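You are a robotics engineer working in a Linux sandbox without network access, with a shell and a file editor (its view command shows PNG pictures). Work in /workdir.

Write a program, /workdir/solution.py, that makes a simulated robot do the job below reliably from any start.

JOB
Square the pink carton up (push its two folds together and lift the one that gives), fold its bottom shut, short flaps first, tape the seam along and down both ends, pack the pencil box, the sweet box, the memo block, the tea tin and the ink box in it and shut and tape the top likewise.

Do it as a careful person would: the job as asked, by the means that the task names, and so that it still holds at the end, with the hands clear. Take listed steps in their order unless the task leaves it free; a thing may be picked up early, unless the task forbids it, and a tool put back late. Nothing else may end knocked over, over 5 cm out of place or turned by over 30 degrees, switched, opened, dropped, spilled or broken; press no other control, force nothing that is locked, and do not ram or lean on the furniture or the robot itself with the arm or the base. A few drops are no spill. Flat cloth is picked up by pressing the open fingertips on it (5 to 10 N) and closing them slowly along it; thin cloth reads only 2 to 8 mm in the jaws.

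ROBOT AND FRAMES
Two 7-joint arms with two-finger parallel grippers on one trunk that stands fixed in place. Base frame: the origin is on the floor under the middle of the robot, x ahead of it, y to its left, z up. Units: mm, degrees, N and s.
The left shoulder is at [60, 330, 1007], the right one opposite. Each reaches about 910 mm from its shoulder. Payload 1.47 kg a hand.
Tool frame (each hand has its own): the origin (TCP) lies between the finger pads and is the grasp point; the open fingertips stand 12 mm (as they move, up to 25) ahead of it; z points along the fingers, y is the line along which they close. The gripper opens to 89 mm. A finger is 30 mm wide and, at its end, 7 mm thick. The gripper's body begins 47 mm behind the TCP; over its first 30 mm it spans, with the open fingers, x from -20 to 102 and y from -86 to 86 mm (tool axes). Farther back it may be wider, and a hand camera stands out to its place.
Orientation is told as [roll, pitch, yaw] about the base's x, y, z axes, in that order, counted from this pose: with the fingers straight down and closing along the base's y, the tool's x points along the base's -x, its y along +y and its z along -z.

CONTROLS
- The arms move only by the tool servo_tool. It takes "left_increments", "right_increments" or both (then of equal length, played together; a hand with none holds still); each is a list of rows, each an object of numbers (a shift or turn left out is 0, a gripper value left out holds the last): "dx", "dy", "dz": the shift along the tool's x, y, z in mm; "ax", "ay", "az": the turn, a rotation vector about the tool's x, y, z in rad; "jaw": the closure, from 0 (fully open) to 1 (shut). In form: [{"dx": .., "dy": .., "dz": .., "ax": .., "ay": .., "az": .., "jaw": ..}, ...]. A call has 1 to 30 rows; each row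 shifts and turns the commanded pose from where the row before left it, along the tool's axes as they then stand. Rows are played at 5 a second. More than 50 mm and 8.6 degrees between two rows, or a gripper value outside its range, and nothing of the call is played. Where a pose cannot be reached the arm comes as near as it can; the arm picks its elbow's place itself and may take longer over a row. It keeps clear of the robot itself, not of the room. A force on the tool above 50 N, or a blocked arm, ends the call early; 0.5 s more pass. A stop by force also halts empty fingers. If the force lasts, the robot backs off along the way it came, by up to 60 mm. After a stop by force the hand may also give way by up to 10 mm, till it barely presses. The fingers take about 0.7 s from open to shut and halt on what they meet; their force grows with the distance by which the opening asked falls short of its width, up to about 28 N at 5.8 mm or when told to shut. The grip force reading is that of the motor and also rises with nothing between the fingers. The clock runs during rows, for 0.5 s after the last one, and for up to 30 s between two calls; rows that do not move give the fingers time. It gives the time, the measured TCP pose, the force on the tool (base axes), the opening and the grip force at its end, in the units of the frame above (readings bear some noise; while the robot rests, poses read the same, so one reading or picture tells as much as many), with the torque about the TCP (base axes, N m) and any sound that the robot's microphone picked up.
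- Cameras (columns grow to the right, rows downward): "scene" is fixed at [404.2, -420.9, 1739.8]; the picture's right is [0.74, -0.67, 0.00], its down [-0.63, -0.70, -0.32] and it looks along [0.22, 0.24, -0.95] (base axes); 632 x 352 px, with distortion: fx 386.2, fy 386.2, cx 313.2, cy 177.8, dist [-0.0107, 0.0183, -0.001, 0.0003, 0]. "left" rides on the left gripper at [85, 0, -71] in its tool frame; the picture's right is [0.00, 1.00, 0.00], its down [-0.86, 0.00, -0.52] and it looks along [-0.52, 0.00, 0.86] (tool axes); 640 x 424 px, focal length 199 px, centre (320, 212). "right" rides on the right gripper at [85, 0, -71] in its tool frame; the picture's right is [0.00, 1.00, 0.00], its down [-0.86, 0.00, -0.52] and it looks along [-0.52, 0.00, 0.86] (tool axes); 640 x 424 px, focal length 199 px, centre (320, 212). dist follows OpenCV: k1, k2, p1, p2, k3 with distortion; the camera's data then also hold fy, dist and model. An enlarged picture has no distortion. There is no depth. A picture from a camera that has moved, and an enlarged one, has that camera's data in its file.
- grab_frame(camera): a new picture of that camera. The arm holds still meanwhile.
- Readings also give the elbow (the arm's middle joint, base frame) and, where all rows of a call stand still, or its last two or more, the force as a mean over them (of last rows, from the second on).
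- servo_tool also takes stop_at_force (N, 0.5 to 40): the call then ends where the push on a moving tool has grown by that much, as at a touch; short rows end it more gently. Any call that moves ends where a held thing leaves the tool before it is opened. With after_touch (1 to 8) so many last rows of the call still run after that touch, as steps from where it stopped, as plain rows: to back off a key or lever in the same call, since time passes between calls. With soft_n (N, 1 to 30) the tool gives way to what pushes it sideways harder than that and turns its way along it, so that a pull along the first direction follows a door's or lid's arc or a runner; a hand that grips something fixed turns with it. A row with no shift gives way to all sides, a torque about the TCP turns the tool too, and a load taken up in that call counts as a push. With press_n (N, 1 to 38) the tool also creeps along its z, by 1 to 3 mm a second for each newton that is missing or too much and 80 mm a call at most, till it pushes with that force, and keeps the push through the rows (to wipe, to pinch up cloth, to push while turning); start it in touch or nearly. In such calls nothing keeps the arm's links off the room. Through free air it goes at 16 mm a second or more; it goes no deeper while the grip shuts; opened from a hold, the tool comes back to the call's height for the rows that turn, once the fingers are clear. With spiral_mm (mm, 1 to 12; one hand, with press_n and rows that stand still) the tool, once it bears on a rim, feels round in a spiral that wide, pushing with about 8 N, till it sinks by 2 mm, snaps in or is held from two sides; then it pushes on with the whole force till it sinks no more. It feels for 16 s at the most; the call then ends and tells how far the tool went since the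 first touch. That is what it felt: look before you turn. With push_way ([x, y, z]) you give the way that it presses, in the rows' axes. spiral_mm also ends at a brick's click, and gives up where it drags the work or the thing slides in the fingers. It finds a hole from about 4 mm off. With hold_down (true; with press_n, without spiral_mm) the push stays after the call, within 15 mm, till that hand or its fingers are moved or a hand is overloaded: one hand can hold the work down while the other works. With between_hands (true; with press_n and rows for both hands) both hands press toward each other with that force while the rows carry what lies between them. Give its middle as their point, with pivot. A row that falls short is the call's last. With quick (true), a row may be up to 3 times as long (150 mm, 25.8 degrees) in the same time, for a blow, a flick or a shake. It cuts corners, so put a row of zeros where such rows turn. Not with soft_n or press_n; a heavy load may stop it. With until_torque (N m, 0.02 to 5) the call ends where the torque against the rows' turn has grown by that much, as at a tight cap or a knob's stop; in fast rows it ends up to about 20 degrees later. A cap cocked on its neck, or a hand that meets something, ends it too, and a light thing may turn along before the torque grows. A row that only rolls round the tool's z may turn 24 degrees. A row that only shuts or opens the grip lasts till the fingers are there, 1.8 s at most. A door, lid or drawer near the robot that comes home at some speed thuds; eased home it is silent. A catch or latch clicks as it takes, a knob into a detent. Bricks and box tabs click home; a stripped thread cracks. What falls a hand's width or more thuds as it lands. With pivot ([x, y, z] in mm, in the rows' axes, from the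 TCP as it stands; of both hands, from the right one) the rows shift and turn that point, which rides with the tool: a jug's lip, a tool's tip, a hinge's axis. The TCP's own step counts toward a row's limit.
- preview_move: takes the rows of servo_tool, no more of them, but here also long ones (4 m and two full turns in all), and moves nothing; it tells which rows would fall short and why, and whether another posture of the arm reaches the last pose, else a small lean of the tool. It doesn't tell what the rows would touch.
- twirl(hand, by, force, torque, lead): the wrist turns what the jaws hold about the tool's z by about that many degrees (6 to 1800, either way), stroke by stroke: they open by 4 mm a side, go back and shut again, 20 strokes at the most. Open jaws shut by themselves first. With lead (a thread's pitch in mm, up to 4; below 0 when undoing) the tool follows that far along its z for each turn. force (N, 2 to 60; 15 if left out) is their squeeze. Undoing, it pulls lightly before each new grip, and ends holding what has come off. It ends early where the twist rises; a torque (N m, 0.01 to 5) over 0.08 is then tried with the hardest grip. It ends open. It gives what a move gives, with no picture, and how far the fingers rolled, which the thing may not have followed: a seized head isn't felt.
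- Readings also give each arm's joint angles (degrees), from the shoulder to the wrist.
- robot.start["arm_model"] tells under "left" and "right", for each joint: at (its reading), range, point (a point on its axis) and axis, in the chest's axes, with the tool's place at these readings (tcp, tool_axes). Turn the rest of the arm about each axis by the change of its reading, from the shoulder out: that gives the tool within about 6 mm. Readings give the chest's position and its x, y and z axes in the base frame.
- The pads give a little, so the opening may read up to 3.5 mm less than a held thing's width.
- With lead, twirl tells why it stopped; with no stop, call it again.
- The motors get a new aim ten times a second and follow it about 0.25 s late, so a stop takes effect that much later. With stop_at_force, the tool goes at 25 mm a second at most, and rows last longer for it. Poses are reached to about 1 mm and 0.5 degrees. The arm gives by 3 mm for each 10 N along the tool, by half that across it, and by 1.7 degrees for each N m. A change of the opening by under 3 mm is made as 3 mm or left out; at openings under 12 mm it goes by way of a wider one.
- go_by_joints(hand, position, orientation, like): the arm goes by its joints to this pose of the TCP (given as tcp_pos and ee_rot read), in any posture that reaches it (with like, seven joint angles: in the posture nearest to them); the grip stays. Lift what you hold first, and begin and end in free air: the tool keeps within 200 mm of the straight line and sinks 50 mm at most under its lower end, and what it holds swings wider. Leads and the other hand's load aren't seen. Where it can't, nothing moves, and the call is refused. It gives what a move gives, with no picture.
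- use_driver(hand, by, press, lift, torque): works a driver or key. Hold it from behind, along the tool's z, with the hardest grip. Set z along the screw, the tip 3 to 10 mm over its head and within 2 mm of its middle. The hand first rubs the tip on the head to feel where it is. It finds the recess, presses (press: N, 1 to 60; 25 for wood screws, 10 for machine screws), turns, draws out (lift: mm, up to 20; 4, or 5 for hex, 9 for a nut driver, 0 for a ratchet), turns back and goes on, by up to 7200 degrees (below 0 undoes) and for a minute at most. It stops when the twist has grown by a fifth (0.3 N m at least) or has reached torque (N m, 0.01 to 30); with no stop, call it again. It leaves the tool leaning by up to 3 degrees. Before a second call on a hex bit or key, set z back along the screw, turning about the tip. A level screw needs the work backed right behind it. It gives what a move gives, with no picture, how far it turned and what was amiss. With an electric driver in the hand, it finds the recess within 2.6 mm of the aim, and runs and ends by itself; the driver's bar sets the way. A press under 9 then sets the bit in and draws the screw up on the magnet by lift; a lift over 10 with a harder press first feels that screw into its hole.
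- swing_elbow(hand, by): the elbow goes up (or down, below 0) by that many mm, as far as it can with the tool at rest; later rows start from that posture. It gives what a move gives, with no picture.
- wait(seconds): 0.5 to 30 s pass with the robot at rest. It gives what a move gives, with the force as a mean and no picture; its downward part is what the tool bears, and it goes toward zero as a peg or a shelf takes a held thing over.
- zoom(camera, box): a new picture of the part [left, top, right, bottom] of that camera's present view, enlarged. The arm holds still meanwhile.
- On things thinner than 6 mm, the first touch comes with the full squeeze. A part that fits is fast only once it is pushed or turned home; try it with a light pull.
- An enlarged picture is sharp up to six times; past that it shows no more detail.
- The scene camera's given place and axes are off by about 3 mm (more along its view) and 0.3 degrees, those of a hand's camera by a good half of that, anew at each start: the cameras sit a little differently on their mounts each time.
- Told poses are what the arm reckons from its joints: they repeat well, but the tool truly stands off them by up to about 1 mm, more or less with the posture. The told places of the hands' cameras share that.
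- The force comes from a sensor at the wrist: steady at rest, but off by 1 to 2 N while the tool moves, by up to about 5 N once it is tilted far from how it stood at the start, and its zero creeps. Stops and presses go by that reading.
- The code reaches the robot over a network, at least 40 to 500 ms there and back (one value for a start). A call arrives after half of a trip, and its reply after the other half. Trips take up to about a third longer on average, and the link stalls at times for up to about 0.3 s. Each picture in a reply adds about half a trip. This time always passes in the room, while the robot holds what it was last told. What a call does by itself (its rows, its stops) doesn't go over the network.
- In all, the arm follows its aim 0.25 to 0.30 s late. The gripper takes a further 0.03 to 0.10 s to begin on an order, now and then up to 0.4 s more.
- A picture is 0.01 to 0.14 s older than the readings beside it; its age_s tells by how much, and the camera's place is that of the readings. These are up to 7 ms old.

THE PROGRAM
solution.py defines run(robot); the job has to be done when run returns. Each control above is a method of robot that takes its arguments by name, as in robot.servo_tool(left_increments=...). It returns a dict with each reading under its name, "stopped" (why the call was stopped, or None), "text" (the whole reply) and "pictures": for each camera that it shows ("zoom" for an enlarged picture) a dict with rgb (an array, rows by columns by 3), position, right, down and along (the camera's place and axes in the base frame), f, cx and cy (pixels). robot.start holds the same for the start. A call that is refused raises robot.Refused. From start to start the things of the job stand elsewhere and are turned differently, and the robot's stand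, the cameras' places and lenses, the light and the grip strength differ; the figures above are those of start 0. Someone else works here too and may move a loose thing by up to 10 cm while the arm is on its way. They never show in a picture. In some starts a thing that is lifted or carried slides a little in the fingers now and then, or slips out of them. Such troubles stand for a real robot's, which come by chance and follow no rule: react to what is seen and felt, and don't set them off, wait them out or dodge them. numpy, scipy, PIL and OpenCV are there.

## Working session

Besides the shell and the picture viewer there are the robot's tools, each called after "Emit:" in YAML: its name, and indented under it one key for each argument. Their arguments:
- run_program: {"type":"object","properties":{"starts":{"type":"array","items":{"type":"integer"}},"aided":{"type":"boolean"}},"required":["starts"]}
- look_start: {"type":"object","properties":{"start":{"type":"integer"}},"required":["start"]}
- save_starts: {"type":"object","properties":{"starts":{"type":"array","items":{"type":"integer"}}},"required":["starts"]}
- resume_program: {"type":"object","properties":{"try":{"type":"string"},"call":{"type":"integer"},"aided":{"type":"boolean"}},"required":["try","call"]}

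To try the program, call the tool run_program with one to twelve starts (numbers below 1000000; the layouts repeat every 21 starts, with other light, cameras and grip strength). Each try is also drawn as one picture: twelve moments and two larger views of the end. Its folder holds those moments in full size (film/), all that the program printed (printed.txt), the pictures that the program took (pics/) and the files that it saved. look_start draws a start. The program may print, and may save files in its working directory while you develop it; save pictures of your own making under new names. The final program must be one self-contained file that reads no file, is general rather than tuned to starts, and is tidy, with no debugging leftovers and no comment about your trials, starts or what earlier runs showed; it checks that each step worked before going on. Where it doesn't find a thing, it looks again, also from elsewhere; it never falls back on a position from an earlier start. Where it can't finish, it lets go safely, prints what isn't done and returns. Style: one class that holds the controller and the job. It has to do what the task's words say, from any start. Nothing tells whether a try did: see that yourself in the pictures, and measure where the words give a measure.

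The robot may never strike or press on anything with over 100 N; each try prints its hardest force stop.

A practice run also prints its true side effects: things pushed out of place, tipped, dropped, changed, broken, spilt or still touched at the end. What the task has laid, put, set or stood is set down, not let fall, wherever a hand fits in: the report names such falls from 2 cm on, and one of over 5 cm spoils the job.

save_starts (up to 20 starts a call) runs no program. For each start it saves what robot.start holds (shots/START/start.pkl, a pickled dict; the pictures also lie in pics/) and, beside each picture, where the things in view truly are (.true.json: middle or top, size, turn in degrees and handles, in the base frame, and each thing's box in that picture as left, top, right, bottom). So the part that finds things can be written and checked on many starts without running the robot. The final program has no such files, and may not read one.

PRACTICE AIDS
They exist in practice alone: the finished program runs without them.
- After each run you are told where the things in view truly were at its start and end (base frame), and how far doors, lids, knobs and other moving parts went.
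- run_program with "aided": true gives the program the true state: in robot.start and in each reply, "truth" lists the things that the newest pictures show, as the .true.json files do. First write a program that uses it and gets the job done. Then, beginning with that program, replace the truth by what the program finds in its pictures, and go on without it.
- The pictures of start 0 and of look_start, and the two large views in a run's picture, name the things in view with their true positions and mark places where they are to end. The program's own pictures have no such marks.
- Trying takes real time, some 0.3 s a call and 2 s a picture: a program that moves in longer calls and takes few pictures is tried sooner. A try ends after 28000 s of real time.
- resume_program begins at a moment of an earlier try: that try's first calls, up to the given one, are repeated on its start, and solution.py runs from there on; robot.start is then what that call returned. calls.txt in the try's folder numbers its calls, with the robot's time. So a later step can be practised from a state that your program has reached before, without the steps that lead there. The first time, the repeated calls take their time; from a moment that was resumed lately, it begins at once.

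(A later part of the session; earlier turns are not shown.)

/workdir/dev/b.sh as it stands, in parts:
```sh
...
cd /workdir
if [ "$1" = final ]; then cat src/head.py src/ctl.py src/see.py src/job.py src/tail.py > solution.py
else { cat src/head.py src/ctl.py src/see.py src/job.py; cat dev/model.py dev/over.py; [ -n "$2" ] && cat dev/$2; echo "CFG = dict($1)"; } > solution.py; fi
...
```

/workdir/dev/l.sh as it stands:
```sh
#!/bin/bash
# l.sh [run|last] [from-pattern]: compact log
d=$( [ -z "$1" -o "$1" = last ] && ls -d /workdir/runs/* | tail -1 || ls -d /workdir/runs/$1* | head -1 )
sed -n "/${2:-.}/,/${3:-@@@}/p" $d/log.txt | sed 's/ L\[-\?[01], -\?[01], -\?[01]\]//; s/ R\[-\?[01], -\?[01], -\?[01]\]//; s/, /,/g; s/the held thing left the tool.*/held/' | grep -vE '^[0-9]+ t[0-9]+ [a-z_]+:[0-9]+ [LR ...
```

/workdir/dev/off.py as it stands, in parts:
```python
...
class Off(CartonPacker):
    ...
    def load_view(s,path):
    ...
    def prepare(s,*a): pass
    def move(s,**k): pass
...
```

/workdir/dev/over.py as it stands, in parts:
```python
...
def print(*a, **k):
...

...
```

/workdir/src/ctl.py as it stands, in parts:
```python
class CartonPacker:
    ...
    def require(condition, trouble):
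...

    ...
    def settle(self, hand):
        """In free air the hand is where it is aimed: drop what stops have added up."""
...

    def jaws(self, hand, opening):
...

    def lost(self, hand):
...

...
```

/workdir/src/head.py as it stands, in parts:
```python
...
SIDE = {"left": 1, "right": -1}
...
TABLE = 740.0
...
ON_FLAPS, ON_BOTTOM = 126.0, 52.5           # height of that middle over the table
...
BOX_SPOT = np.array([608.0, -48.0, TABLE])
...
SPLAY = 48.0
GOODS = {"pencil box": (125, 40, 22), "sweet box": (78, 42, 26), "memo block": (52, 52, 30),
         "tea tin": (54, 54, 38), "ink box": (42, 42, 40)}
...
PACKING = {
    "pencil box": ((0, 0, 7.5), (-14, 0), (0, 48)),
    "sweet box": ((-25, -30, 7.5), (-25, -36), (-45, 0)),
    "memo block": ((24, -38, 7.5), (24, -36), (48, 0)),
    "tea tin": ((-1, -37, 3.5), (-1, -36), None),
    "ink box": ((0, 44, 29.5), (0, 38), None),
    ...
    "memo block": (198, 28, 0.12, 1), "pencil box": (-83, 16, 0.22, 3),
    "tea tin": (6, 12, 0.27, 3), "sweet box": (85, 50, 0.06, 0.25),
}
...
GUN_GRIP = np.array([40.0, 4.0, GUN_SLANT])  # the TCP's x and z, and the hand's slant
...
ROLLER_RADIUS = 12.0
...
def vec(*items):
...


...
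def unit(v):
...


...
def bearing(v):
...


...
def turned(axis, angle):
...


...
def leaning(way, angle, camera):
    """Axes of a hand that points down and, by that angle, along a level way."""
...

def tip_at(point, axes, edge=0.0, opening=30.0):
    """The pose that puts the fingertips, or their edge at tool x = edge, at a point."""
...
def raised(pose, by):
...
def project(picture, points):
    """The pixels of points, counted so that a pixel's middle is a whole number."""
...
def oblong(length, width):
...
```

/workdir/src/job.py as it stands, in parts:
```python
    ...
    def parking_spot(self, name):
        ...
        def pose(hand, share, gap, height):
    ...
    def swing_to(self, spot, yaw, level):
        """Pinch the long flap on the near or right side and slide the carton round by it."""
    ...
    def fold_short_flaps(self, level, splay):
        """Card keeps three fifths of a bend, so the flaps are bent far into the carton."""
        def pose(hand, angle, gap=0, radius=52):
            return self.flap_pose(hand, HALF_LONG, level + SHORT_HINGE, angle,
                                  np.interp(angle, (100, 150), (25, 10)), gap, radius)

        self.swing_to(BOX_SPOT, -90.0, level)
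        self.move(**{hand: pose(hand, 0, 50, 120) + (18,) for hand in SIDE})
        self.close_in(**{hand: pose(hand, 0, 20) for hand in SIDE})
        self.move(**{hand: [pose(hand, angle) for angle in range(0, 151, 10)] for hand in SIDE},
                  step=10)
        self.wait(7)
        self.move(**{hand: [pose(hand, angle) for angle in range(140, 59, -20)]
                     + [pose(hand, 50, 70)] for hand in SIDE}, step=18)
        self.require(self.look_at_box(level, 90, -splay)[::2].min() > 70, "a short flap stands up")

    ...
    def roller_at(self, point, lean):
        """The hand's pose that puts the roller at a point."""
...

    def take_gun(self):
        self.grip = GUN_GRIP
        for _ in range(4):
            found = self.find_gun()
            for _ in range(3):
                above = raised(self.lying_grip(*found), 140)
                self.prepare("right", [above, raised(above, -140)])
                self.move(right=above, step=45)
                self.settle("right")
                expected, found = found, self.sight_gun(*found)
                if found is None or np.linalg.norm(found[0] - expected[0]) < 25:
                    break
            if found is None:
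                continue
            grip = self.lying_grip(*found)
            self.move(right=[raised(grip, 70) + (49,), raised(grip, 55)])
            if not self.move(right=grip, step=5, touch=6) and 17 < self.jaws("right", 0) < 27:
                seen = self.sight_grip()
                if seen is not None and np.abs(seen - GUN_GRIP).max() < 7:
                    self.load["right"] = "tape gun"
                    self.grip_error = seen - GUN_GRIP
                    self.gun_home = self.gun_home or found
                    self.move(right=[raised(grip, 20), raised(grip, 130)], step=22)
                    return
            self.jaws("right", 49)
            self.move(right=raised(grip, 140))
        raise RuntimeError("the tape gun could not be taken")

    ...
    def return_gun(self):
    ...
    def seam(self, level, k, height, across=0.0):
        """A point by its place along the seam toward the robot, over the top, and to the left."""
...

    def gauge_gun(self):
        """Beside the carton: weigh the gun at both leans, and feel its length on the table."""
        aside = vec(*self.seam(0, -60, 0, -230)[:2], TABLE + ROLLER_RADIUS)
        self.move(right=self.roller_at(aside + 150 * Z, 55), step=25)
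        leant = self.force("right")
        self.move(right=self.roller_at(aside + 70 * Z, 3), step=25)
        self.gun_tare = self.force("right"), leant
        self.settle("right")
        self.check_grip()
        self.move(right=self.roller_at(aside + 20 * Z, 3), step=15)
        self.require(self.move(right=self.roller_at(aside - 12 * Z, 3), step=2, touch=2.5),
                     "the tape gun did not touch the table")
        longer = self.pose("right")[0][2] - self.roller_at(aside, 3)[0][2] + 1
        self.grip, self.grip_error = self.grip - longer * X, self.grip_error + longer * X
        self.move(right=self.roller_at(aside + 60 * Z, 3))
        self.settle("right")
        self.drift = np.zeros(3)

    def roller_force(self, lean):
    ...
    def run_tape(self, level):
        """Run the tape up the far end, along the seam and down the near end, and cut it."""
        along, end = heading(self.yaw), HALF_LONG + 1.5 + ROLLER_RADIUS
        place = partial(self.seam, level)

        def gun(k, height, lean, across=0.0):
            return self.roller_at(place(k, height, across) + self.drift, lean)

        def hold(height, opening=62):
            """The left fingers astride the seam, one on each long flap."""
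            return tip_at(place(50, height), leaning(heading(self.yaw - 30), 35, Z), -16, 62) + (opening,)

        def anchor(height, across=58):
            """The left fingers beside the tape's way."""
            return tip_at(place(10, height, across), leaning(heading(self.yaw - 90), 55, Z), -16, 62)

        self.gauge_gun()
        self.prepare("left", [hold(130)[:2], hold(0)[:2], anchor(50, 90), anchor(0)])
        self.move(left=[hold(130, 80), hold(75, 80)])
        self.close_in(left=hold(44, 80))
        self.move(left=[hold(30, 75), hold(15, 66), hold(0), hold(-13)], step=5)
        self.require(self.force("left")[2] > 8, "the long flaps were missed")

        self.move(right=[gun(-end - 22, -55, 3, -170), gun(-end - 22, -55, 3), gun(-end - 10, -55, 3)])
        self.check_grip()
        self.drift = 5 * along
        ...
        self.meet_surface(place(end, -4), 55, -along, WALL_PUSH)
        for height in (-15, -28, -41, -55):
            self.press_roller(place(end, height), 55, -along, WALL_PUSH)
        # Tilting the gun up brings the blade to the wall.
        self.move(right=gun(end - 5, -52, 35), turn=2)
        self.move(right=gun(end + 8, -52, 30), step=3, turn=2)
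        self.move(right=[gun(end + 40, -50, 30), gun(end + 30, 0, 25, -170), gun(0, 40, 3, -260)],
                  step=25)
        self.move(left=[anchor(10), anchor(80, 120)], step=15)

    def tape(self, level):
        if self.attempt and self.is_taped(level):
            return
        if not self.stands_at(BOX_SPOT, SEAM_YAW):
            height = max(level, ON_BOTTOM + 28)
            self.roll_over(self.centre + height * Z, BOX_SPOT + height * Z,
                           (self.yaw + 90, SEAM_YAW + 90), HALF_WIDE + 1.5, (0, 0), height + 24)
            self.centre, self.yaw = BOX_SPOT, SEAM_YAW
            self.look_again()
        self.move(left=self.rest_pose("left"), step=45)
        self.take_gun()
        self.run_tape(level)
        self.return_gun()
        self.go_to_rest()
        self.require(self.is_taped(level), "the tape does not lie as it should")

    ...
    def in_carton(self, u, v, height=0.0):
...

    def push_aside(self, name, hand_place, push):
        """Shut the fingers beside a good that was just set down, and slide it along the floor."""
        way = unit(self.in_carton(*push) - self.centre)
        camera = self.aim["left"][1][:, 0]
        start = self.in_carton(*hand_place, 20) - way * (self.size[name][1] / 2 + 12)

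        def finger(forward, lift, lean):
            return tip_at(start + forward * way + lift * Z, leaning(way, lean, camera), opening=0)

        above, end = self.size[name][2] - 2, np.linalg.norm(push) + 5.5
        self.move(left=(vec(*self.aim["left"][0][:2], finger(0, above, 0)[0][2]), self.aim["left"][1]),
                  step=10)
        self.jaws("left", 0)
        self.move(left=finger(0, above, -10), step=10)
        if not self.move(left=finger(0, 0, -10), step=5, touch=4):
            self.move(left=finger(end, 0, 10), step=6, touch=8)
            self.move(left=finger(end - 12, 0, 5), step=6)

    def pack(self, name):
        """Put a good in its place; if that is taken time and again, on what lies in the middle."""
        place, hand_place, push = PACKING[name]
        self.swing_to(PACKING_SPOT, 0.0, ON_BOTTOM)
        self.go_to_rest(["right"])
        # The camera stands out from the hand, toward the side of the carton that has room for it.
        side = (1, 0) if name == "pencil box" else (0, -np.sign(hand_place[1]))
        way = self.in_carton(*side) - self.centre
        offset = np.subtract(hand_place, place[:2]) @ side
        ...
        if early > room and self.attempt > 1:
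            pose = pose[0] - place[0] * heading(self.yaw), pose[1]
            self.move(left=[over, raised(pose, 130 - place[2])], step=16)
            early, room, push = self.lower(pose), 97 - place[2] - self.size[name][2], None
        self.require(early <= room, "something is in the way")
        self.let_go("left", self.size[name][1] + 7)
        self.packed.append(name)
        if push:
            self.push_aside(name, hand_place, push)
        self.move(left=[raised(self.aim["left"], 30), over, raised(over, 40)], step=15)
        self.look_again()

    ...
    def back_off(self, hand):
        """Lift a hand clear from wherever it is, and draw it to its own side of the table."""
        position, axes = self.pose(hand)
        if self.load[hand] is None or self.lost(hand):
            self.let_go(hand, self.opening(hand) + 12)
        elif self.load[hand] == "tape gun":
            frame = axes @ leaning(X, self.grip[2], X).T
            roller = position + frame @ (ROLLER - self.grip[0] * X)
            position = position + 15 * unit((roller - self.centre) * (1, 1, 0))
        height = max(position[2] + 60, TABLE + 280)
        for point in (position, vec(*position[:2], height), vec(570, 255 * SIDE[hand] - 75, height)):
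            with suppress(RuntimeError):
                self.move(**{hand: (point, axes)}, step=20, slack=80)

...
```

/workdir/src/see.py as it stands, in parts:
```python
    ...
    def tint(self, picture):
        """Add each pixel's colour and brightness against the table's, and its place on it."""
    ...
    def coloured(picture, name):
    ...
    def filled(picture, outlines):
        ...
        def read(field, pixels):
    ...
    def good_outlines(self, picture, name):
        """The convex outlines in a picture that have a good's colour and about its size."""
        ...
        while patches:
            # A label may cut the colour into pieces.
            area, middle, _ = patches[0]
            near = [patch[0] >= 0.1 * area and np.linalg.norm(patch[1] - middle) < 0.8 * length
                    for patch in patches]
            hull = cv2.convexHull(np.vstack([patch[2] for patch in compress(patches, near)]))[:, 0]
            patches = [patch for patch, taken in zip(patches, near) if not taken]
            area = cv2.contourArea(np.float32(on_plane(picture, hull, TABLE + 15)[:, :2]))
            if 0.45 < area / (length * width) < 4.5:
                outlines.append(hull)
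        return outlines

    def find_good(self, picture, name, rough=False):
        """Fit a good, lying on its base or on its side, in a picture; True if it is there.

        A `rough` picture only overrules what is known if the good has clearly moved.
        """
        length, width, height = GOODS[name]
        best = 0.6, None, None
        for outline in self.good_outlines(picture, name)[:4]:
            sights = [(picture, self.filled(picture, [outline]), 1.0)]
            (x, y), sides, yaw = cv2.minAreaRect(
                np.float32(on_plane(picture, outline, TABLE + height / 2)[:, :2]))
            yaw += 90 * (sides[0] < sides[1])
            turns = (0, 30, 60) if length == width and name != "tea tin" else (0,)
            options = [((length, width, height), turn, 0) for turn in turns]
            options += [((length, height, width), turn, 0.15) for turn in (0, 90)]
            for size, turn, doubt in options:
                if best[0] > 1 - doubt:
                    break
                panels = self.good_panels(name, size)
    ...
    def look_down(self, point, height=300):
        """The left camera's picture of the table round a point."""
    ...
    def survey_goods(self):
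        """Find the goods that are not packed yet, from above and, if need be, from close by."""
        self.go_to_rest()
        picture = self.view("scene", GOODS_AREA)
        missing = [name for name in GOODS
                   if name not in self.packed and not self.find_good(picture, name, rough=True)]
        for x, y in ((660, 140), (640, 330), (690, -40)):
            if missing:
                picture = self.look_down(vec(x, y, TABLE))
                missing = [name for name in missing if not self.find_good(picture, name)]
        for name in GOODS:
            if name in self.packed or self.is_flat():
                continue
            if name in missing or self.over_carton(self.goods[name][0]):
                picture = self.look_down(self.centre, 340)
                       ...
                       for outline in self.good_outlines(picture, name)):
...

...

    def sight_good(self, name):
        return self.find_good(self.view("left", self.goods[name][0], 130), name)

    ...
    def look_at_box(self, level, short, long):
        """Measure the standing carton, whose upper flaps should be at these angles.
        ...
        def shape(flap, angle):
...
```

```bash
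cd /workdir && ls runs | tail -8; W=170 dev/l.sh 043_start7 'STAGE 10' 'STAGE 14' | head -90; grep -h "STAGE" runs/043_start7/log.txt | cut -c1-90
```

```text
042_start7
042_start8
042_start9
043_start0
043_start12
043_start13
043_start15
043_start7
== STAGE 10 bend the long top flaps out after call 304 centre [600,-30] yaw -2
308 t668 splay_long_flaps:1366 LR L[1,0,4] R[1,2,4] w44/44
309 t675 splay_long_flaps:1368 w L[1,0,3] R[1,2,4] w44/44
  > v068_look_at_box_r [597,-55] -3 [1,-44,1,-46] e[2,0]-0.8 B[l90 r90 f90 b90] T[l0 r0 f-41 b-42]  q0.86
== STAGE 11 pack the pencil box after call 314 centre [597,-55] yaw -3
  > v069_sight_good_l pen[729,405]180 e[1,0]-0 
325 t707 lower:1033 L w39/89 STOP row 4 (left hand): 
330 t714 push_aside:1576 L w0/89 STOP row 4 (left hand): 
  > v073_look_at_box_r [598,-55] -2 [1,-44,1,-46] e[1,0]-0.4 B[l90 r90 f90 b90] T[l0 r0 f-41 b-42]  q0.86
    in: pen[-1,1,18]-1
== STAGE 12 pack the sweet box after call 335 centre [598,-55] yaw -2
  > v077_look_at_box_r [598,-30] 0 [1,-44,1,-46] e[2,1]-0.5 B[l90 r90 f90 b90] T[l0 r0 f-41 b-42]  q0.86
    in: pen[-2,1,18]-1
  > v078_sight_good_l swe[548,405]0 e[1,-1]0 MISSED
  at pack:1605 pick:1019
  > 79fail front[596,-108,792] yaw-180 tilt90 in[596,-31,748] tube91 B[l90 r90 f90 b90] T[l0 r0 f-41 b-42] 
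  !! Attempt 1 to pack the sweet box failed: the sweet box is not seen
  > v082_look_at_box_r [598,-30] 0 [1,-42,1,-46] e[2,1]-0.5 B[l90 r90 f90 b90] T[l0 r0 f-41 b-42]  q0.88
    in: pen[-2,1,18]-1
  > v083_survey_goods_s edge 450.0 swe[548,405]0 e[1,-1]0 mem[626,405]0 e[0,0]0 tea[715,320]0 e[1,0]-0 ink[560,320]0 e[0,-1]0
  > v084_sight_good_l swe[547,405]-1 e[0,-1]-1 
379 t795 lower:1033 L w41/89 STOP row 28 (left hand): 
  at pack:1615
  > 86fail front[596,-108,792] yaw-180 tilt90 in[596,-31,748] tube91 B[l90 r90 f90 b90] T[l0 r0 f-41 b-42] 
  !! Attempt 2 to pack the sweet box failed: something is in the way
392 t818 lower:1033 L w41/89 STOP row 14 (left hand): 
  > v089_look_at_box_r [598,-30] 0 [1,-43,1,-46] e[2,1]-0.5 B[l90 r90 f90 b90] T[l0 r0 f-41 b-42]  q0.87
    in: pen[-2,1,18]-1
  > v090_survey_goods_s edge 450.0 swe[710,405]0 e[0,-1]0 mem[626,405]0 e[0,0]0 tea[715,320]0 e[1,0]-0 ink[560,320]0 e[0,-1]0
  > v091_sight_good_l swe[711,405]0 e[1,-1]0 
413 t858 lower:1033 L w41/89 STOP row 28 (left hand): 
415 t868 lower:1033 L w41/89 STOP row 28 (left hand): 
  > v095_look_at_box_r [598,-30] 0 [1,-42,1,-46] e[2,1]-0.5 B[l90 r90 f90 b90] T[l0 r0 f-41 b-42]  q0.88
    in: pen[-2,1,18]-1 swe[-1,-35,35]-90tilt30
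== STAGE 13 pack the memo block after call 421 centre [598,-30] yaw -0
  > v096_sight_good_l mem[627,405]-0 e[1,0]-0 
431 t898 lower:1033 L w52/89 STOP row 21 (left hand): 
  at pack:1615
  > 98fail front[596,-108,792] yaw-180 tilt90 in[596,-31,748] tube91 B[l90 r90 f90 b90] T[l0 r0 f-41 b-42] 
  !! Attempt 1 to pack the memo block failed: something is in the way
437 t902 back_off:1655 L w52/89 | left OOR: row 9 (row 9: the arm is stretched; short by 20.0 mm and 0.0 degrees)
444 t920 lower:1033 L w52/89 STOP row 14 (left hand): 
  > v101_look_at_box_r [598,-30] -1 [1,-44,1,-46] e[2,1]-0.5 B[l90 r90 f90 b90] T[l0 r0 f-41 b-42]  q0.84
    in: pen[-2,1,18]-0 swe[-1,-36,35]-89tilt31
  > v102_survey_goods_s edge 450.0 mem[627,405]0 e[-1,-2]0 tea[715,320]0 e[1,0]-0 ink[560,320]0 e[0,-1]0
  > v103_sight_good_l mem[629,407]180 e[1,0]-0 
465 t954 lower:1033 L w52/89 STOP row 20 (left hand): 
  at pack:1615
  > 105fail front[596,-108,792] yaw-180 tilt90 in[596,-31,748] tube91 B[l90 r90 f90 b90] T[l0 r0 f-41 b-42] 
  !! Attempt 2 to pack the memo block failed: something is in the way
471 t957 back_off:1655 L w52/89 | left OOR: row 9 (row 9: the arm is stretched; short by 19.0 mm and 0.0 degrees)
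478 t975 lower:1033 L w52/89 STOP row 13 (left hand): 
  > v108_look_at_box_r [598,-30] 0 [1,-43,1,-46] e[2,1]-0.4 B[l90 r90 f90 b90] T[l0 r0 f-41 b-42]  q0.85
    in: pen[-2,1,18]-1 swe[-1,-35,35]-90tilt29
  > v109_survey_goods_s edge 450.0 mem[640,405]0 e[2,0]0 tea[715,320]0 e[1,0]-0 ink[560,320]0 e[0,-1]0
  > v110_sight_good_l mem[639,406]0 e[1,1]0 
499 t1012 lower:1033 L w52/89 STOP row 21 (left hand): 
501 t1020 lower:1033 L w52/89 STOP row 22 (left hand): 
503 t1024 pack:1620 L w59/89 | left OOR: row 12 (row 12: the arm is stretched; short by 7.0 mm and 0.0 degrees)
  > v114_look_at_box_r [597,-30] 0 [1,-43,1,-46] e[1,1]-0.4 B[l90 r90 f90 b90] T[l0 r0 f-41 b-42]  q0.87
    in: pen[-1,2,18]-1 swe[0,-34,35]-89tilt32 mem[0,-46,60]89tilt32
== STAGE 14 pack the tea tin after call 509 centre [597,-30] yaw -0
== STAGE 0 check the cameras after call 0 centre [608, -48] yaw -90
== STAGE 1 move the goods aside after call 23 centre [608, -48] yaw -90
== STAGE 2 open the carton after call 81 centre [668, -153] yaw -89
== STAGE 3 square the carton up after call 117 centre [632, -34] yaw -90
== STAGE 4 stand it bottom up after call 135 centre [633, -35] yaw -91
== STAGE 5 fold the bottom's short flaps after call 151 centre [610, -50] yaw -89
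== STAGE 6 fold the bottom's long flaps after call 161 centre [610, -48] yaw -89
== STAGE 7 tape the bottom after call 182 centre [610, -52] yaw -19
== STAGE 8 tip it on one end after call 272 centre [612, -53] yaw -18
== STAGE 9 stand it upright after call 288 centre [609, -50] yaw -0
== STAGE 10 bend the long top flaps out after call 304 centre [600, -30] yaw -2
== STAGE 11 pack the pencil box after call 314 centre [597, -55] yaw -3
== STAGE 12 pack the sweet box after call 335 centre [598, -55] yaw -2
== STAGE 13 pack the memo block after call 421 centre [598, -30] yaw -0
== STAGE 14 pack the tea tin after call 509 centre [597, -30] yaw -0
```

```bash
cd /workdir && cat dev/off.py; cat dev/t2.py; cat dev/mont.py
```

```text
"""Offline access to the program's vision on saved pictures."""
import pickle,glob,cv2,sys,time,json,os,numpy as np
src=''.join(open(f'/workdir/src/{n}.py').read() for n in('head','ctl','see','job'))
exec(compile(src,'sol','exec'))
class Robot:
    Refused=KeyError
    def __init__(s,n=2): s.start=pickle.load(open(f'/workdir/shots/{n}/start.pkl','rb'))
class Off(CartonPacker):
    def __init__(s,n=2): super().__init__(Robot(n)); s.queue=[]
    def load_view(s,path):
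        d=pickle.load(open(path[:-4]+'.pkl','rb'));d['pic']=dict(d['cam'],rgb=cv2.imread(path[:-4]+'.png')[...,::-1]);return d
    def view(s,camera,points,margin=40): return s.tint(s.pics[camera])
    def prepare(s,*a): pass
    def move(s,**k): pass
    def watch(s,*a): pass
def undist(c):
    K=np.array([[c['f'],0,c['cx']-.5],[0,c.get('fy',c['f']),c['cy']-.5],[0,0,1]]);N=np.array([[2*c['f'],0,2*c['cx']-.5],[0,2*c['f'],2*c['cy']-.5],[0,0,1]])
    m=cv2.initUndistortRectifyMap(K,np.array(c.get('dist',[0]*5),float),None,N,(1264,704),cv2.CV_32FC1)
    return dict(c,rgb=cv2.remap(c['rgb'],*m,cv2.INTER_CUBIC),f=2*c['f'],cx=2*c['cx'],cy=2*c['cy'])
r0=lambda v:[int(round(x)) for x in v]
exec(open('/workdir/dev/off.py').read())
ims=[]
for path in sys.argv[1:]:
    f=glob.glob(f'/workdir/runs/{path}*.png')[0]
    d=Off(); v=d.load_view(f); d.table_edge=v['edge']; p=d.tint(v['pic'])
    im=p['rgb'][...,::-1].copy(); miss=[]
    for name in GOODS:
        for o in d.good_outlines(p,name): cv2.polylines(im,[o.astype(np.int32)],True,(255,0,0),1); cv2.putText(im,name[:3],tuple(int(a) for a in o[0]),0,.5,(0,0,0))
        if d.find_good(p,name):
            c,y=d.goods[name]
            for q in project(p,placed(d.good_panels(name,d.size[name]),c[0],c[1],y))[:4 if name!='tea tin' else 24]: cv2.polylines(im,[np.int32(q)],True,(0,255,0),1)
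        else: miss.append(name[:3])
    print(path,'missing',miss)
    H=int(os.environ.get('H',400)); ims.append(cv2.resize(im,(int(im.shape[1]*H/im.shape[0]),H),interpolation=cv2.INTER_AREA))
cv2.imwrite('/workdir/m.png',np.hstack(ims))
import sys,cv2,numpy as np,glob,os
# mont.py rundir cols name...
d=sorted(glob.glob('/workdir/runs/*'))[-1] if sys.argv[1]=='last' else glob.glob('/workdir/runs/'+sys.argv[1]+'*')[0]
cols=int(sys.argv[2]);names=sys.argv[3:]
fs=[]
for n in names:
    fs+=sorted(glob.glob(f'{d}/{n}.png'))
ims=[]
for f in fs:
    im=cv2.imread(f);h,w=im.shape[:2];k=min(640/w,424/h);im=cv2.resize(im,(int(w*k),int(h*k)),interpolation=cv2.INTER_AREA)
    cv2.putText(im,os.path.basename(f)[:-4],(5,18),0,.6,(0,0,0),3);cv2.putText(im,os.path.basename(f)[:-4],(5,18),0,.6,(0,255,255),1);ims.append(im)
if not ims: cv2.imwrite("/workdir/m.png",np.zeros((8,8,3),np.uint8));sys.exit()
H=max(i.shape[0] for i in ims)
ims=[cv2.copyMakeBorder(i,0,H-i.shape[0],0,640-i.shape[1],0) for i in ims]
while len(ims)%cols: ims.append(np.zeros_like(ims[0]))
g=np.vstack([np.hstack(ims[i:i+cols]) for i in range(0,len(ims),cols)])
k=min(1,float(os.environ.get('W',1500))/g.shape[1]);g=cv2.resize(g,None,fx=k,fy=k,interpolation=cv2.INTER_AREA)
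cv2.imwrite('/workdir/m.png',g);print(d,len(fs))
```

```bash
cd /workdir && cp -r src dev/src_043 && python3 - <<'E'
import re
p='src/job.py'; s=open(p).read()

# A: push_aside
old=s[s.index("    def push_aside("):s.index("    def pack(self, name):")]
new='''    def push_aside(self, name, top):
        """Shut the fingers beside a good whose top is at that height, and slide it along the floor."""
        _, hand_place, push = PACKING[name]
        way = unit(self.in_carton(*push) - self.centre)
        position, axes = self.aim["left"]
        side = self.in_carton(*hand_place, top) - way * self.size[name][1] / 2

        def finger(forward, lift, lean):
            return tip_at(side + forward * way + lift * Z, leaning(way, lean, axes[:, 0]), opening=0)

        self.move(left=(vec(*position[:2], finger(0, 10, 0)[0][2]), axes), step=10)
        self.jaws("left", 0)
        for back in (11, 18, 25):
            self.move(left=finger(-back, 10, 2 - back), step=10)
            if not self.move(left=finger(-back, -7, 2 - back), step=4, touch=3):
                end = np.linalg.norm(push) - 6.5
                self.move(left=finger(end, -7, 10), step=6, touch=8)
                self.move(left=finger(end - 12, -3, 5), step=6)
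                return

'''
s=s.replace(old,new)
s=s.replace("self.push_aside(name, hand_place, push)","self.push_aside(name, place[2] + self.size[name][2])")

# B
s=s.replace('''        self.swing_to(BOX_SPOT, -90.0, level)
        self.move(**{hand: pose(hand, 0, 50, 120) + (18,) for hand in SIDE})''','''        bend = 157 if level == ON_FLAPS else 152
        self.swing_to(BOX_SPOT, -90.0, level)
        self.move(**{hand: pose(hand, 0, 50, 120) + (18,) for hand in SIDE})''')
s=s.replace('''[pose(hand, angle) for angle in range(0, 151, 10)] for hand in SIDE},
                  step=10)''','''[pose(hand, angle) for angle in np.linspace(0, bend, 17)]
                     for hand in SIDE}, step=10)''')

# C
s=s.replace('''    def take_gun(self):
        self.grip = GUN_GRIP
''','''    def take_gun(self, after=()):
        """Grip the tape gun in a posture that also suits the poses `after` it."""
''')
s=s.replace('''                self.prepare("right", [above, raised(above, -140)])''','''                self.prepare("right", [above, raised(above, -140), above, *after])''')
s=s.replace('''    def gauge_gun(self):
        """Beside the carton: weigh the gun at both leans, and feel its length on the table."""
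        aside = vec(*self.seam(0, -60, 0, -230)[:2], TABLE + ROLLER_RADIUS)
''','''    def gauge_gun(self, aside):
        """Beside the carton: weigh the gun at both leans, and feel its length on the table."""
''')
s=s.replace('''        self.gauge_gun()
        self.prepare("left", [hold(130)''','''        aside = vec(*place(-60, 0, -230)[:2], TABLE + ROLLER_RADIUS)
        self.grip, self.drift = GUN_GRIP, np.zeros(3)
        self.take_gun([self.roller_at(aside + 150 * Z, 55), self.roller_at(aside, 3),
                       gun(-end, -55, 3), gun(-end, 12, 3), gun(end, 12, 55), gun(end, -55, 55)])
        self.gauge_gun(aside)
        self.prepare("left", [hold(130)''')
s=s.replace('''        self.move(right=self.roller_at(aside + 60 * Z, 3))
        self.settle("right")
        self.drift = np.zeros(3)
''','''        self.move(right=self.roller_at(aside + 60 * Z, 3))
        self.settle("right")
''')
s=s.replace('''        self.take_gun()
        self.run_tape(level)
        self.return_gun()
''','''        self.run_tape(level)
''')
s=s.replace('''        self.move(left=[anchor(10), anchor(80, 120)], step=15)
''','''        self.move(left=[anchor(10), anchor(80, 120)], step=15)
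        self.return_gun()
''')
s=s.replace('''        """Grip the tape gun in a posture that also suits the poses `after` it."""
''','''        """Grip the tape gun in a posture that also suits the poses `after` it."""
        self.grip = GUN_GRIP
''')
s=s.replace('''        """Run the tape up the far end, along the seam and down the near end, and cut it."""''','''        """With the gun, run tape up the far end, along the seam and down the near end, and cut it."""''')
open(p,'w').write(s)
E
python3 dev/vg.py swe
```

```text
look_d swe n 6 miss 4 bad 0 mean 1.9; sight_ swe n 39 miss 1 bad 0 mean 1.7; survey swe n 84 miss 0 bad 1 mean 2.4; 
043_start7/v007:swe:442/22 043_start7/v078:swe:miss
```

```bash
cd /workdir && cat > dev/sw.py <<'E'
exec(open('/workdir/dev/off.py').read())
# colour statistics of the sweet box's top and of the bare table near it
rows=[]
for f in sorted(glob.glob('/workdir/runs/04[1-9]_*/v*.png')):
    kind=next((k for k in('sight_good','survey_goods','look_down') if k in f),None)
    if not kind: continue
    d=Off(); v=d.load_view(f); d.table_edge=v['edge']; t=v['truth'].get('sweet box')
    if not t or 'sweet box' in v['packed'] or t['centre'][2]>770 or (kind=='sight_good' and v['args']['name']!='sweet box'): continue
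    c=vec(*t['centre'][:2],TABLE); px=project(v['pic'],c+oblong(100,100)+20*Z)
    if (px<0).any() or (px>vec(*v['pic']['rgb'].shape[1::-1])).any(): continue
    p=d.tint(v['pic']); m=d.filled(p,[project(p,c+oblong(70,34)@turned(Z,t['yaw']).T+26*Z)])>0
    col=p['colour'][m]; li=p['light'][m]; frac=d.coloured(p,'sweet box')[m].mean()
    rows.append((frac,f[14:].split('_'+kind)[0],kind[:5],np.percentile(np.angle(col,deg=True),[10,50,90]).round(),np.percentile(np.abs(col),[10,50,90]).round(2),np.percentile(li,[10,50,90]).round(2),np.median(p['rgb'][m],axis=0)))
rows.sort(key=lambda r:r[0])
for r in rows[:9]+rows[20::25]: print(f'{r[0]:.2f}',*r[1:])
E
python3 dev/sw.py; H=330 python3 dev/t2.py 043_start7/v078 043_start7/v007
```

```text
0.13 042_start9/v017 look_ [15. 36. 63.] [0.03 0.05 0.07] [-1.5  -1.38 -1.14] [54. 47. 40.]
0.18 042_start9/v013 look_ [12. 35. 93.] [0.04 0.05 0.11] [-1.51 -1.37 -0.69] [54. 46. 40.]
0.56 043_start7/v078 sight [ 64. 111. 140.] [0.06 0.1  0.14] [-0.06  0.17  0.26] [253. 230. 210.]
0.71 042_start1/v010 sight [ 51. 104. 127.] [0.05 0.11 0.16] [-0.22  0.03  0.12] [254. 240. 227.]
0.72 041_start1/v008 sight [ 50. 102. 124.] [0.05 0.11 0.15] [-0.23  0.04  0.13] [243. 229. 216.]
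0.74 041_start3/v008 sight [ 51.  99. 110.] [0.05 0.08 0.14] [-0.17  0.04  0.16] [227. 219. 206.]
0.75 042_start3/v009 sight [ 52. 101. 110.] [0.05 0.08 0.14] [-0.16  0.05  0.17] [229. 221. 208.]
0.81 043_start7/v084 sight [ 61. 109. 131.] [0.06 0.09 0.13] [-0.06  0.16  0.26] [246. 221. 202.]
0.83 041_start0/v008 sight [ 58. 107. 116.] [0.06 0.08 0.12] [-0.17  0.08  0.17] [233. 219. 205.]
0.94 043_start0/v079 sight [ 68. 113. 119.] [0.07 0.09 0.13] [0.01 0.25 0.32] [231. 219. 206.]
0.98 041_start0/v023 surve [ 92. 123. 129.] [0.12 0.14 0.15] [0.04 0.26 0.29] [255. 253. 249.]
1.00 041_start2/v006 surve [ 93. 120. 123.] [0.15 0.16 0.17] [-0.02  0.15  0.16] [255. 254. 252.]
1.00 042_start3/v007 surve [ 86. 116. 122.] [0.12 0.14 0.15] [-0.    0.17  0.21] [254. 225. 200.]
1.00 043_start15/v011 surve [ 82. 112. 118.] [0.13 0.15 0.16] [0.03 0.21 0.23] [239. 239. 231.]
043_start7/v078 missing ['pen', 'swe', 'tea']
043_start7/v007 missing []
```

View /workdir/m.png

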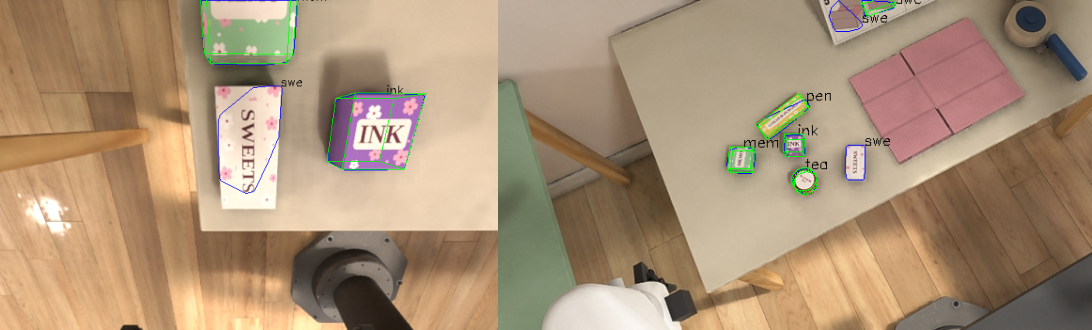

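```bash
cd /workdir && python3 - <<'E'
p='src/head.py'; s=open(p).read()
s=s.replace('"sweet box": (85, 50, 0.06, 0.25)','"sweet box": (102, 68, 0.06, 0.25)')
open(p,'w').write(s)
p='src/see.py'; s=open(p).read()
s=s.replace('''            if 0.45 < area / (length * width) < 4.5:
''','''            whole = (hull > 0).all() and (hull < (columns - 1, rows - 1)).all()
            if whole and 0.45 < area / (length * width) < 4.5:
''')
open(p,'w').write(s)
E
python3 dev/vg.py; H=330 python3 dev/t2.py 043_start7/v078 042_start9/v013 043_start7/v007
```

```text
look_d ink n 11 miss 0 bad 0 mean 1.0; look_d mem n 8 miss 0 bad 0 mean 1.0; look_d pen n 4 miss 0 bad 0 mean 2.1; look_d swe n 6 miss 4 bad 0 mean 1.9; look_d tea n 11 miss 0 bad 0 mean 1.2; sight_ ink n 25 miss 0 bad 0 mean 1.0; sight_ mem n 37 miss 0 bad 0 mean 1.1; sight_ pen n 42 miss 0 bad 0 mean 1.0; sight_ swe n 39 miss 0 bad 0 mean 1.7; sight_ tea n 57 miss 0 bad 0 mean 1.1; survey ink n 118 miss 0 bad 0 mean 2.3; survey mem n 96 miss 2 bad 0 mean 2.8; survey pen n 81 miss 0 bad 2 mean 2.3; survey swe n 84 miss 0 bad 0 mean 2.4; survey tea n 124 miss 3 bad 0 mean 2.8; 

043_start7/v078 missing ['pen', 'mem', 'tea']
042_start9/v013 missing ['swe']
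043_start7/v007 missing []
```

View /workdir/m.png

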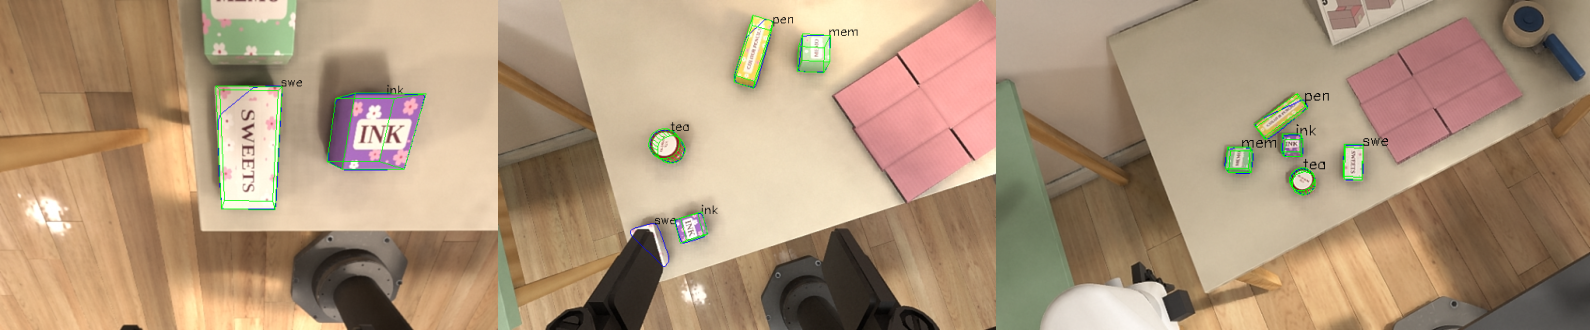

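```bash
cd /workdir && python3 - <<'E'
p='src/see.py'; s=open(p).read()
old=s[s.index("        for x, y in ((660, 140), (640, 330), (690, -40)):"):s.index("    def sight_good(self, name):")]
new='''        spots = [self.goods[name][0] for name in missing if name in self.goods]
        for spot in spots + [vec(x, y, TABLE) for x, y in ((660, 140), (640, 330), (690, -40))]:
            if missing:
                picture = self.look_down(np.minimum(spot, (720, np.inf, np.inf)))
                missing = [name for name in missing if not self.find_good(picture, name)]
        for name in missing:
            # Only a good that slipped out over the carton can be in it.
            self.require(name in self.goods and np.linalg.norm(self.goods[name][0] - self.centre) < 170,
                         f"the {name} was not found")
            picture = self.look_down(self.centre, 340)
            self.require(any(self.on_carton(picture, outline)
                             for outline in self.good_outlines(picture, name)), f"the {name} is lost")
            self.packed.append(name)

    def is_flat(self):
        return self.angle < 18

    def on_carton(self, picture, outline):
        """Whether an outline lies within that of the opened carton."""
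        column, row = outline.mean(axis=0).astype(int)
        return not self.is_flat() and self.filled(picture, project(picture, self.shape))[row, column]

'''
s=s.replace(old,new)
s=s.replace('''        for outline in self.good_outlines(picture, name)[:4]:
            sights =''','''        for outline in self.good_outlines(picture, name)[:4]:
            if self.on_carton(picture, outline):
                continue
            sights =''')
open(p,'w').write(s)
p='src/job.py'; s=open(p).read()
s=s.replace('''        position, axes = self.pose(hand)
        if self.load[hand] is None or self.lost(hand):
''','''        position, axes = self.pose(hand)
        if self.lost(hand) and self.load[hand] in GOODS:
            self.goods[self.load[hand]] = vec(*position[:2], TABLE), bearing(axes[:, 0])
        if self.load[hand] is None or self.lost(hand):
''')
open(p,'w').write(s)
E
grep -n "over_carton" src/*.py dev/over.py
cat > dev/s2.py <<'E'


def resumed(centre, yaw, edge, packed=0, flaps=(1, -44, 1, -46)):
    def setup(d):
        d.centre, d.yaw, d.table_edge, d.angle = vec(*centre, TABLE), yaw, edge, 90
        d.packed = list(GOODS)[:packed]
        d.goods = {name: (d.parking_spot(name), 0.0) for name in GOODS}
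        d.look_at_box(ON_BOTTOM, 0, -SPLAY)
    return setup
E
dev/b.sh '**{"from":11}, to=15, call=314, setup=resumed((597,-55),-3,450)' s2.py
```

```text
(no output)
```

Emit:
resume_program:
  try: "043_start7"
  call: 314
  aided: true

```text
start 7: the program ran to its end; ended at 923 s after 129 calls; force stops 0; side effects: none; picture: runs/044_start7/film.png
truly, at the start (base frame, mm): pink carton middle [667.0, -148.0, 742.0], turned -88.0 degrees; pencil box middle [769.0, 140.0, 751.0], turned -76.0 degrees; pink carton inside top [622.0, -149.0, 818.0], turned -88.0 degrees; sweet box middle [584.0, 42.0, 753.0], turned 152.0 degrees; memo block middle [712.0, 270.0, 755.0], turned -30.0 degrees; tea tin middle [596.0, 161.0, 759.0], turned -148.0 degrees; ink box middle [684.0, 148.0, 760.0], turned -116.0 degrees; pink carton back bottom flap middle [582.0, -301.0, 751.0], turned to 0.0 degrees (shut 90.0, open 0.0); pink carton back wall middle [671.0, -298.0, 751.0], turned to 178.0 degrees (shut 90.0, open 0.0); pink carton front bottom flap middle [578.0, -151.0, 742.0], turned to 0.0 degrees (shut 90.0, open 0.0); pink carton left bottom flap middle [581.0, -120.0, 748.0], turned to 0.0 degrees (shut 90.0, open 0.0); pink carton back top flap middle [760.0, -295.0, 751.0], turned to 0.0 degrees (shut 90.0, open 0.0); pink carton left wall middle [666.0, -118.0, 748.0], turned to 2.0 degrees (shut 90.0, open 0.0); blue tape gun middle [668.0, -523.0, 769.0], turned 2.0 degrees; pink carton front top flap middle [755.0, -145.0, 742.0], turned to 0.0 degrees (shut 90.0, open 0.0); pink carton left top flap middle [751.0, -115.0, 748.0], turned to 0.0 degrees (shut 90.0, open 0.0)
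truly, at the end (base frame, mm): pink carton middle [598.0, -96.0, 792.0], turned 179.0 degrees; pencil box middle [607.0, 17.0, 758.0], turned -7.0 degrees; pink carton inside top [599.0, -19.0, 748.0], turned 179.0 degrees; sweet box middle [531.0, -47.0, 760.0], turned -91.0 degrees; memo block middle [671.0, -56.0, 762.0], turned -92.0 degrees; tea tin middle [601.0, -54.0, 763.0], turned -118.0 degrees; ink box middle [603.0, 19.0, 789.0], turned -92.0 degrees; pink carton front top flap middle [598.0, -121.0, 872.0], turned to -41.4 degrees (shut 90.0, open 0.0); pink carton back top flap middle [603.0, 83.0, 871.0], turned to -42.3 degrees (shut 90.0, open 0.0); pink carton left top flap middle [707.0, -21.0, 877.0], turned to 0.0 degrees (shut 90.0, open 0.0); pink carton right top flap middle [494.0, -17.0, 877.0], turned to 0.0 degrees (shut 90.0, open 0.0); pink carton back wall middle [603.0, 58.0, 792.0], turned to 89.2 degrees (shut 90.0, open 0.0); pink carton left wall middle [707.0, -21.0, 792.0], turned to 90.8 degrees (shut 90.0, open 0.0); pink carton right wall middle [494.0, -17.0, 792.0], turned to 90.8 degrees (shut 90.0, open 0.0); pink carton front bottom flap middle [599.0, -58.0, 742.0], turned to 90.2 degrees (shut 90.0, open 0.0); pink carton back bottom flap middle [602.0, 20.0, 742.0], turned to 90.2 degrees (shut 90.0, open 0.0)
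truly, parts that move: pink carton back bottom flap turns from 90 (shut) to 0 (open) degrees: 0 at the start, 0 to 90.3 on the way, 90.2 at the end; pink carton back wall turns from 90 (shut) to 0 (open) degrees: 178 at the start, 45 to 178 on the way, 89.2 at the end; pink carton front bottom flap turns from 90 (shut) to 0 (open) degrees: 0 at the start, 0 to 90.3 on the way, 90.2 at the end; pink carton left bottom flap turns from 90 (shut) to 0 (open) degrees: 0 at the start, 0 to 141.9 on the way, 89.9 at the end; pink carton back top flap turns from 90 (shut) to 0 (open) degrees: 0 at the start, -74.7 to 1 on the way, -42.3 at the end; pink carton left wall turns from 90 (shut) to 0 (open) degrees: 2 at the start, 2 to 135 on the way, 90.8 at the end; pink carton front top flap turns from 90 (shut) to 0 (open) degrees: 0 at the start, -73 to 1.6 on the way, -41.4 at the end; pink carton left top flap turns from 90 (shut) to 0 (open) degrees: 0 at the start, 0 to 0 on the way, 0 at the end
```

```bash
cd /workdir && W=170 dev/l.sh 044 | grep -v sight_good; ls runs/044_start7 | grep end; W=1300 python3 dev/mont.py 044 2 '*end_z' '*end_l'
```

```text
  > v003_look_at_box_r [598,-58] -3 [2,-43,1,-42] e[3,-2]-0.7 B[f90] T[l0 r0 f-41 b-42]  q0.87
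== STAGE 11 pack the pencil box after call 321 centre [598,-58] yaw -3
  > v007_look_at_box_r [600,-29] 0 [2,-38,1,-46] e[2,0]-0.2 B[l90 r90 f90 b90] T[l0 r0 f-41 b-42]  q0.78
343 t729 lower:1036 L w39/89 STOP row 4 (left hand): 
348 t736 push_aside:1582 L L[0,1,2] w0/89
  > v012_look_at_box_r [601,-20] -1 [3,-41,0,-46] e[2,-2]-0.4 B[l90 r90 f90 b90] T[l0 r0 f-41 b-42]  q0.88
    in: pen[5,39,18]-6
== STAGE 12 pack the sweet box after call 355 centre [601,-20] yaw -1
366 t773 lower:1036 L w41/89 STOP row 4 (left hand): 
  > v017_look_at_box_r [601,-20] -2 [2,-42,0,-46] e[2,-2]-0.7 B[l90 r90 f90 b90] T[l0 r0 f-41 b-42]  q0.87
    in: pen[5,39,18]-5 swe[-69,-28,20]90
== STAGE 13 pack the memo block after call 378 centre [601,-20] yaw -2
389 t816 lower:1036 L w52/89 STOP row 3 (left hand): 
  > v022_look_at_box_r [602,-21] -1 [3,-41,0,-46] e[3,-2]-0.4 B[l90 r90 f90 b90] T[l0 r0 f-41 b-42]  q0.81
    in: pen[4,38,18]-6 swe[-70,-27,20]89 mem[69,-34,22]89
== STAGE 14 pack the tea tin after call 403 centre [602,-21] yaw -1
414 t869 lower:1036 L w53/89 STOP row 4 (left hand): 
  > v027_look_at_box_r [602,-21] -2 [2,-42,0,-46] e[2,-2]-0.5 B[l90 r90 f90 b90] T[l0 r0 f-41 b-42]  q0.87
    in: pen[4,38,18]-5 swe[-70,-28,20]-89 mem[70,-33,22]90 tea[0,-33,23]64
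== STAGE 15 pack the ink box after call 420 centre [602,-21] yaw -2
430 t904 lower:1036 L w41/89 STOP row 28 (left hand): 
  > v032_look_at_box_r [602,-22] -1 [3,-42,0,-46] e[3,-3]-0.4 B[l90 r90 f90 b90] T[l0 r0 f-41 b-42]  q0.82
    in: pen[4,39,18]-6 swe[-70,-27,20]-90 mem[70,-33,22]89 tea[0,-32,23]63 ink[0,41,49]89
  > 33end front[598,-96,792] yaw179 tilt90 in[599,-19,748] tube91 B[l90 r90 f90 b90] T[l0 r0 f-41 b-42] 
== END
33end.pkl
33end_l.png
33end_r.png
33end_z.png
/workdir/runs/044_start7 2
```

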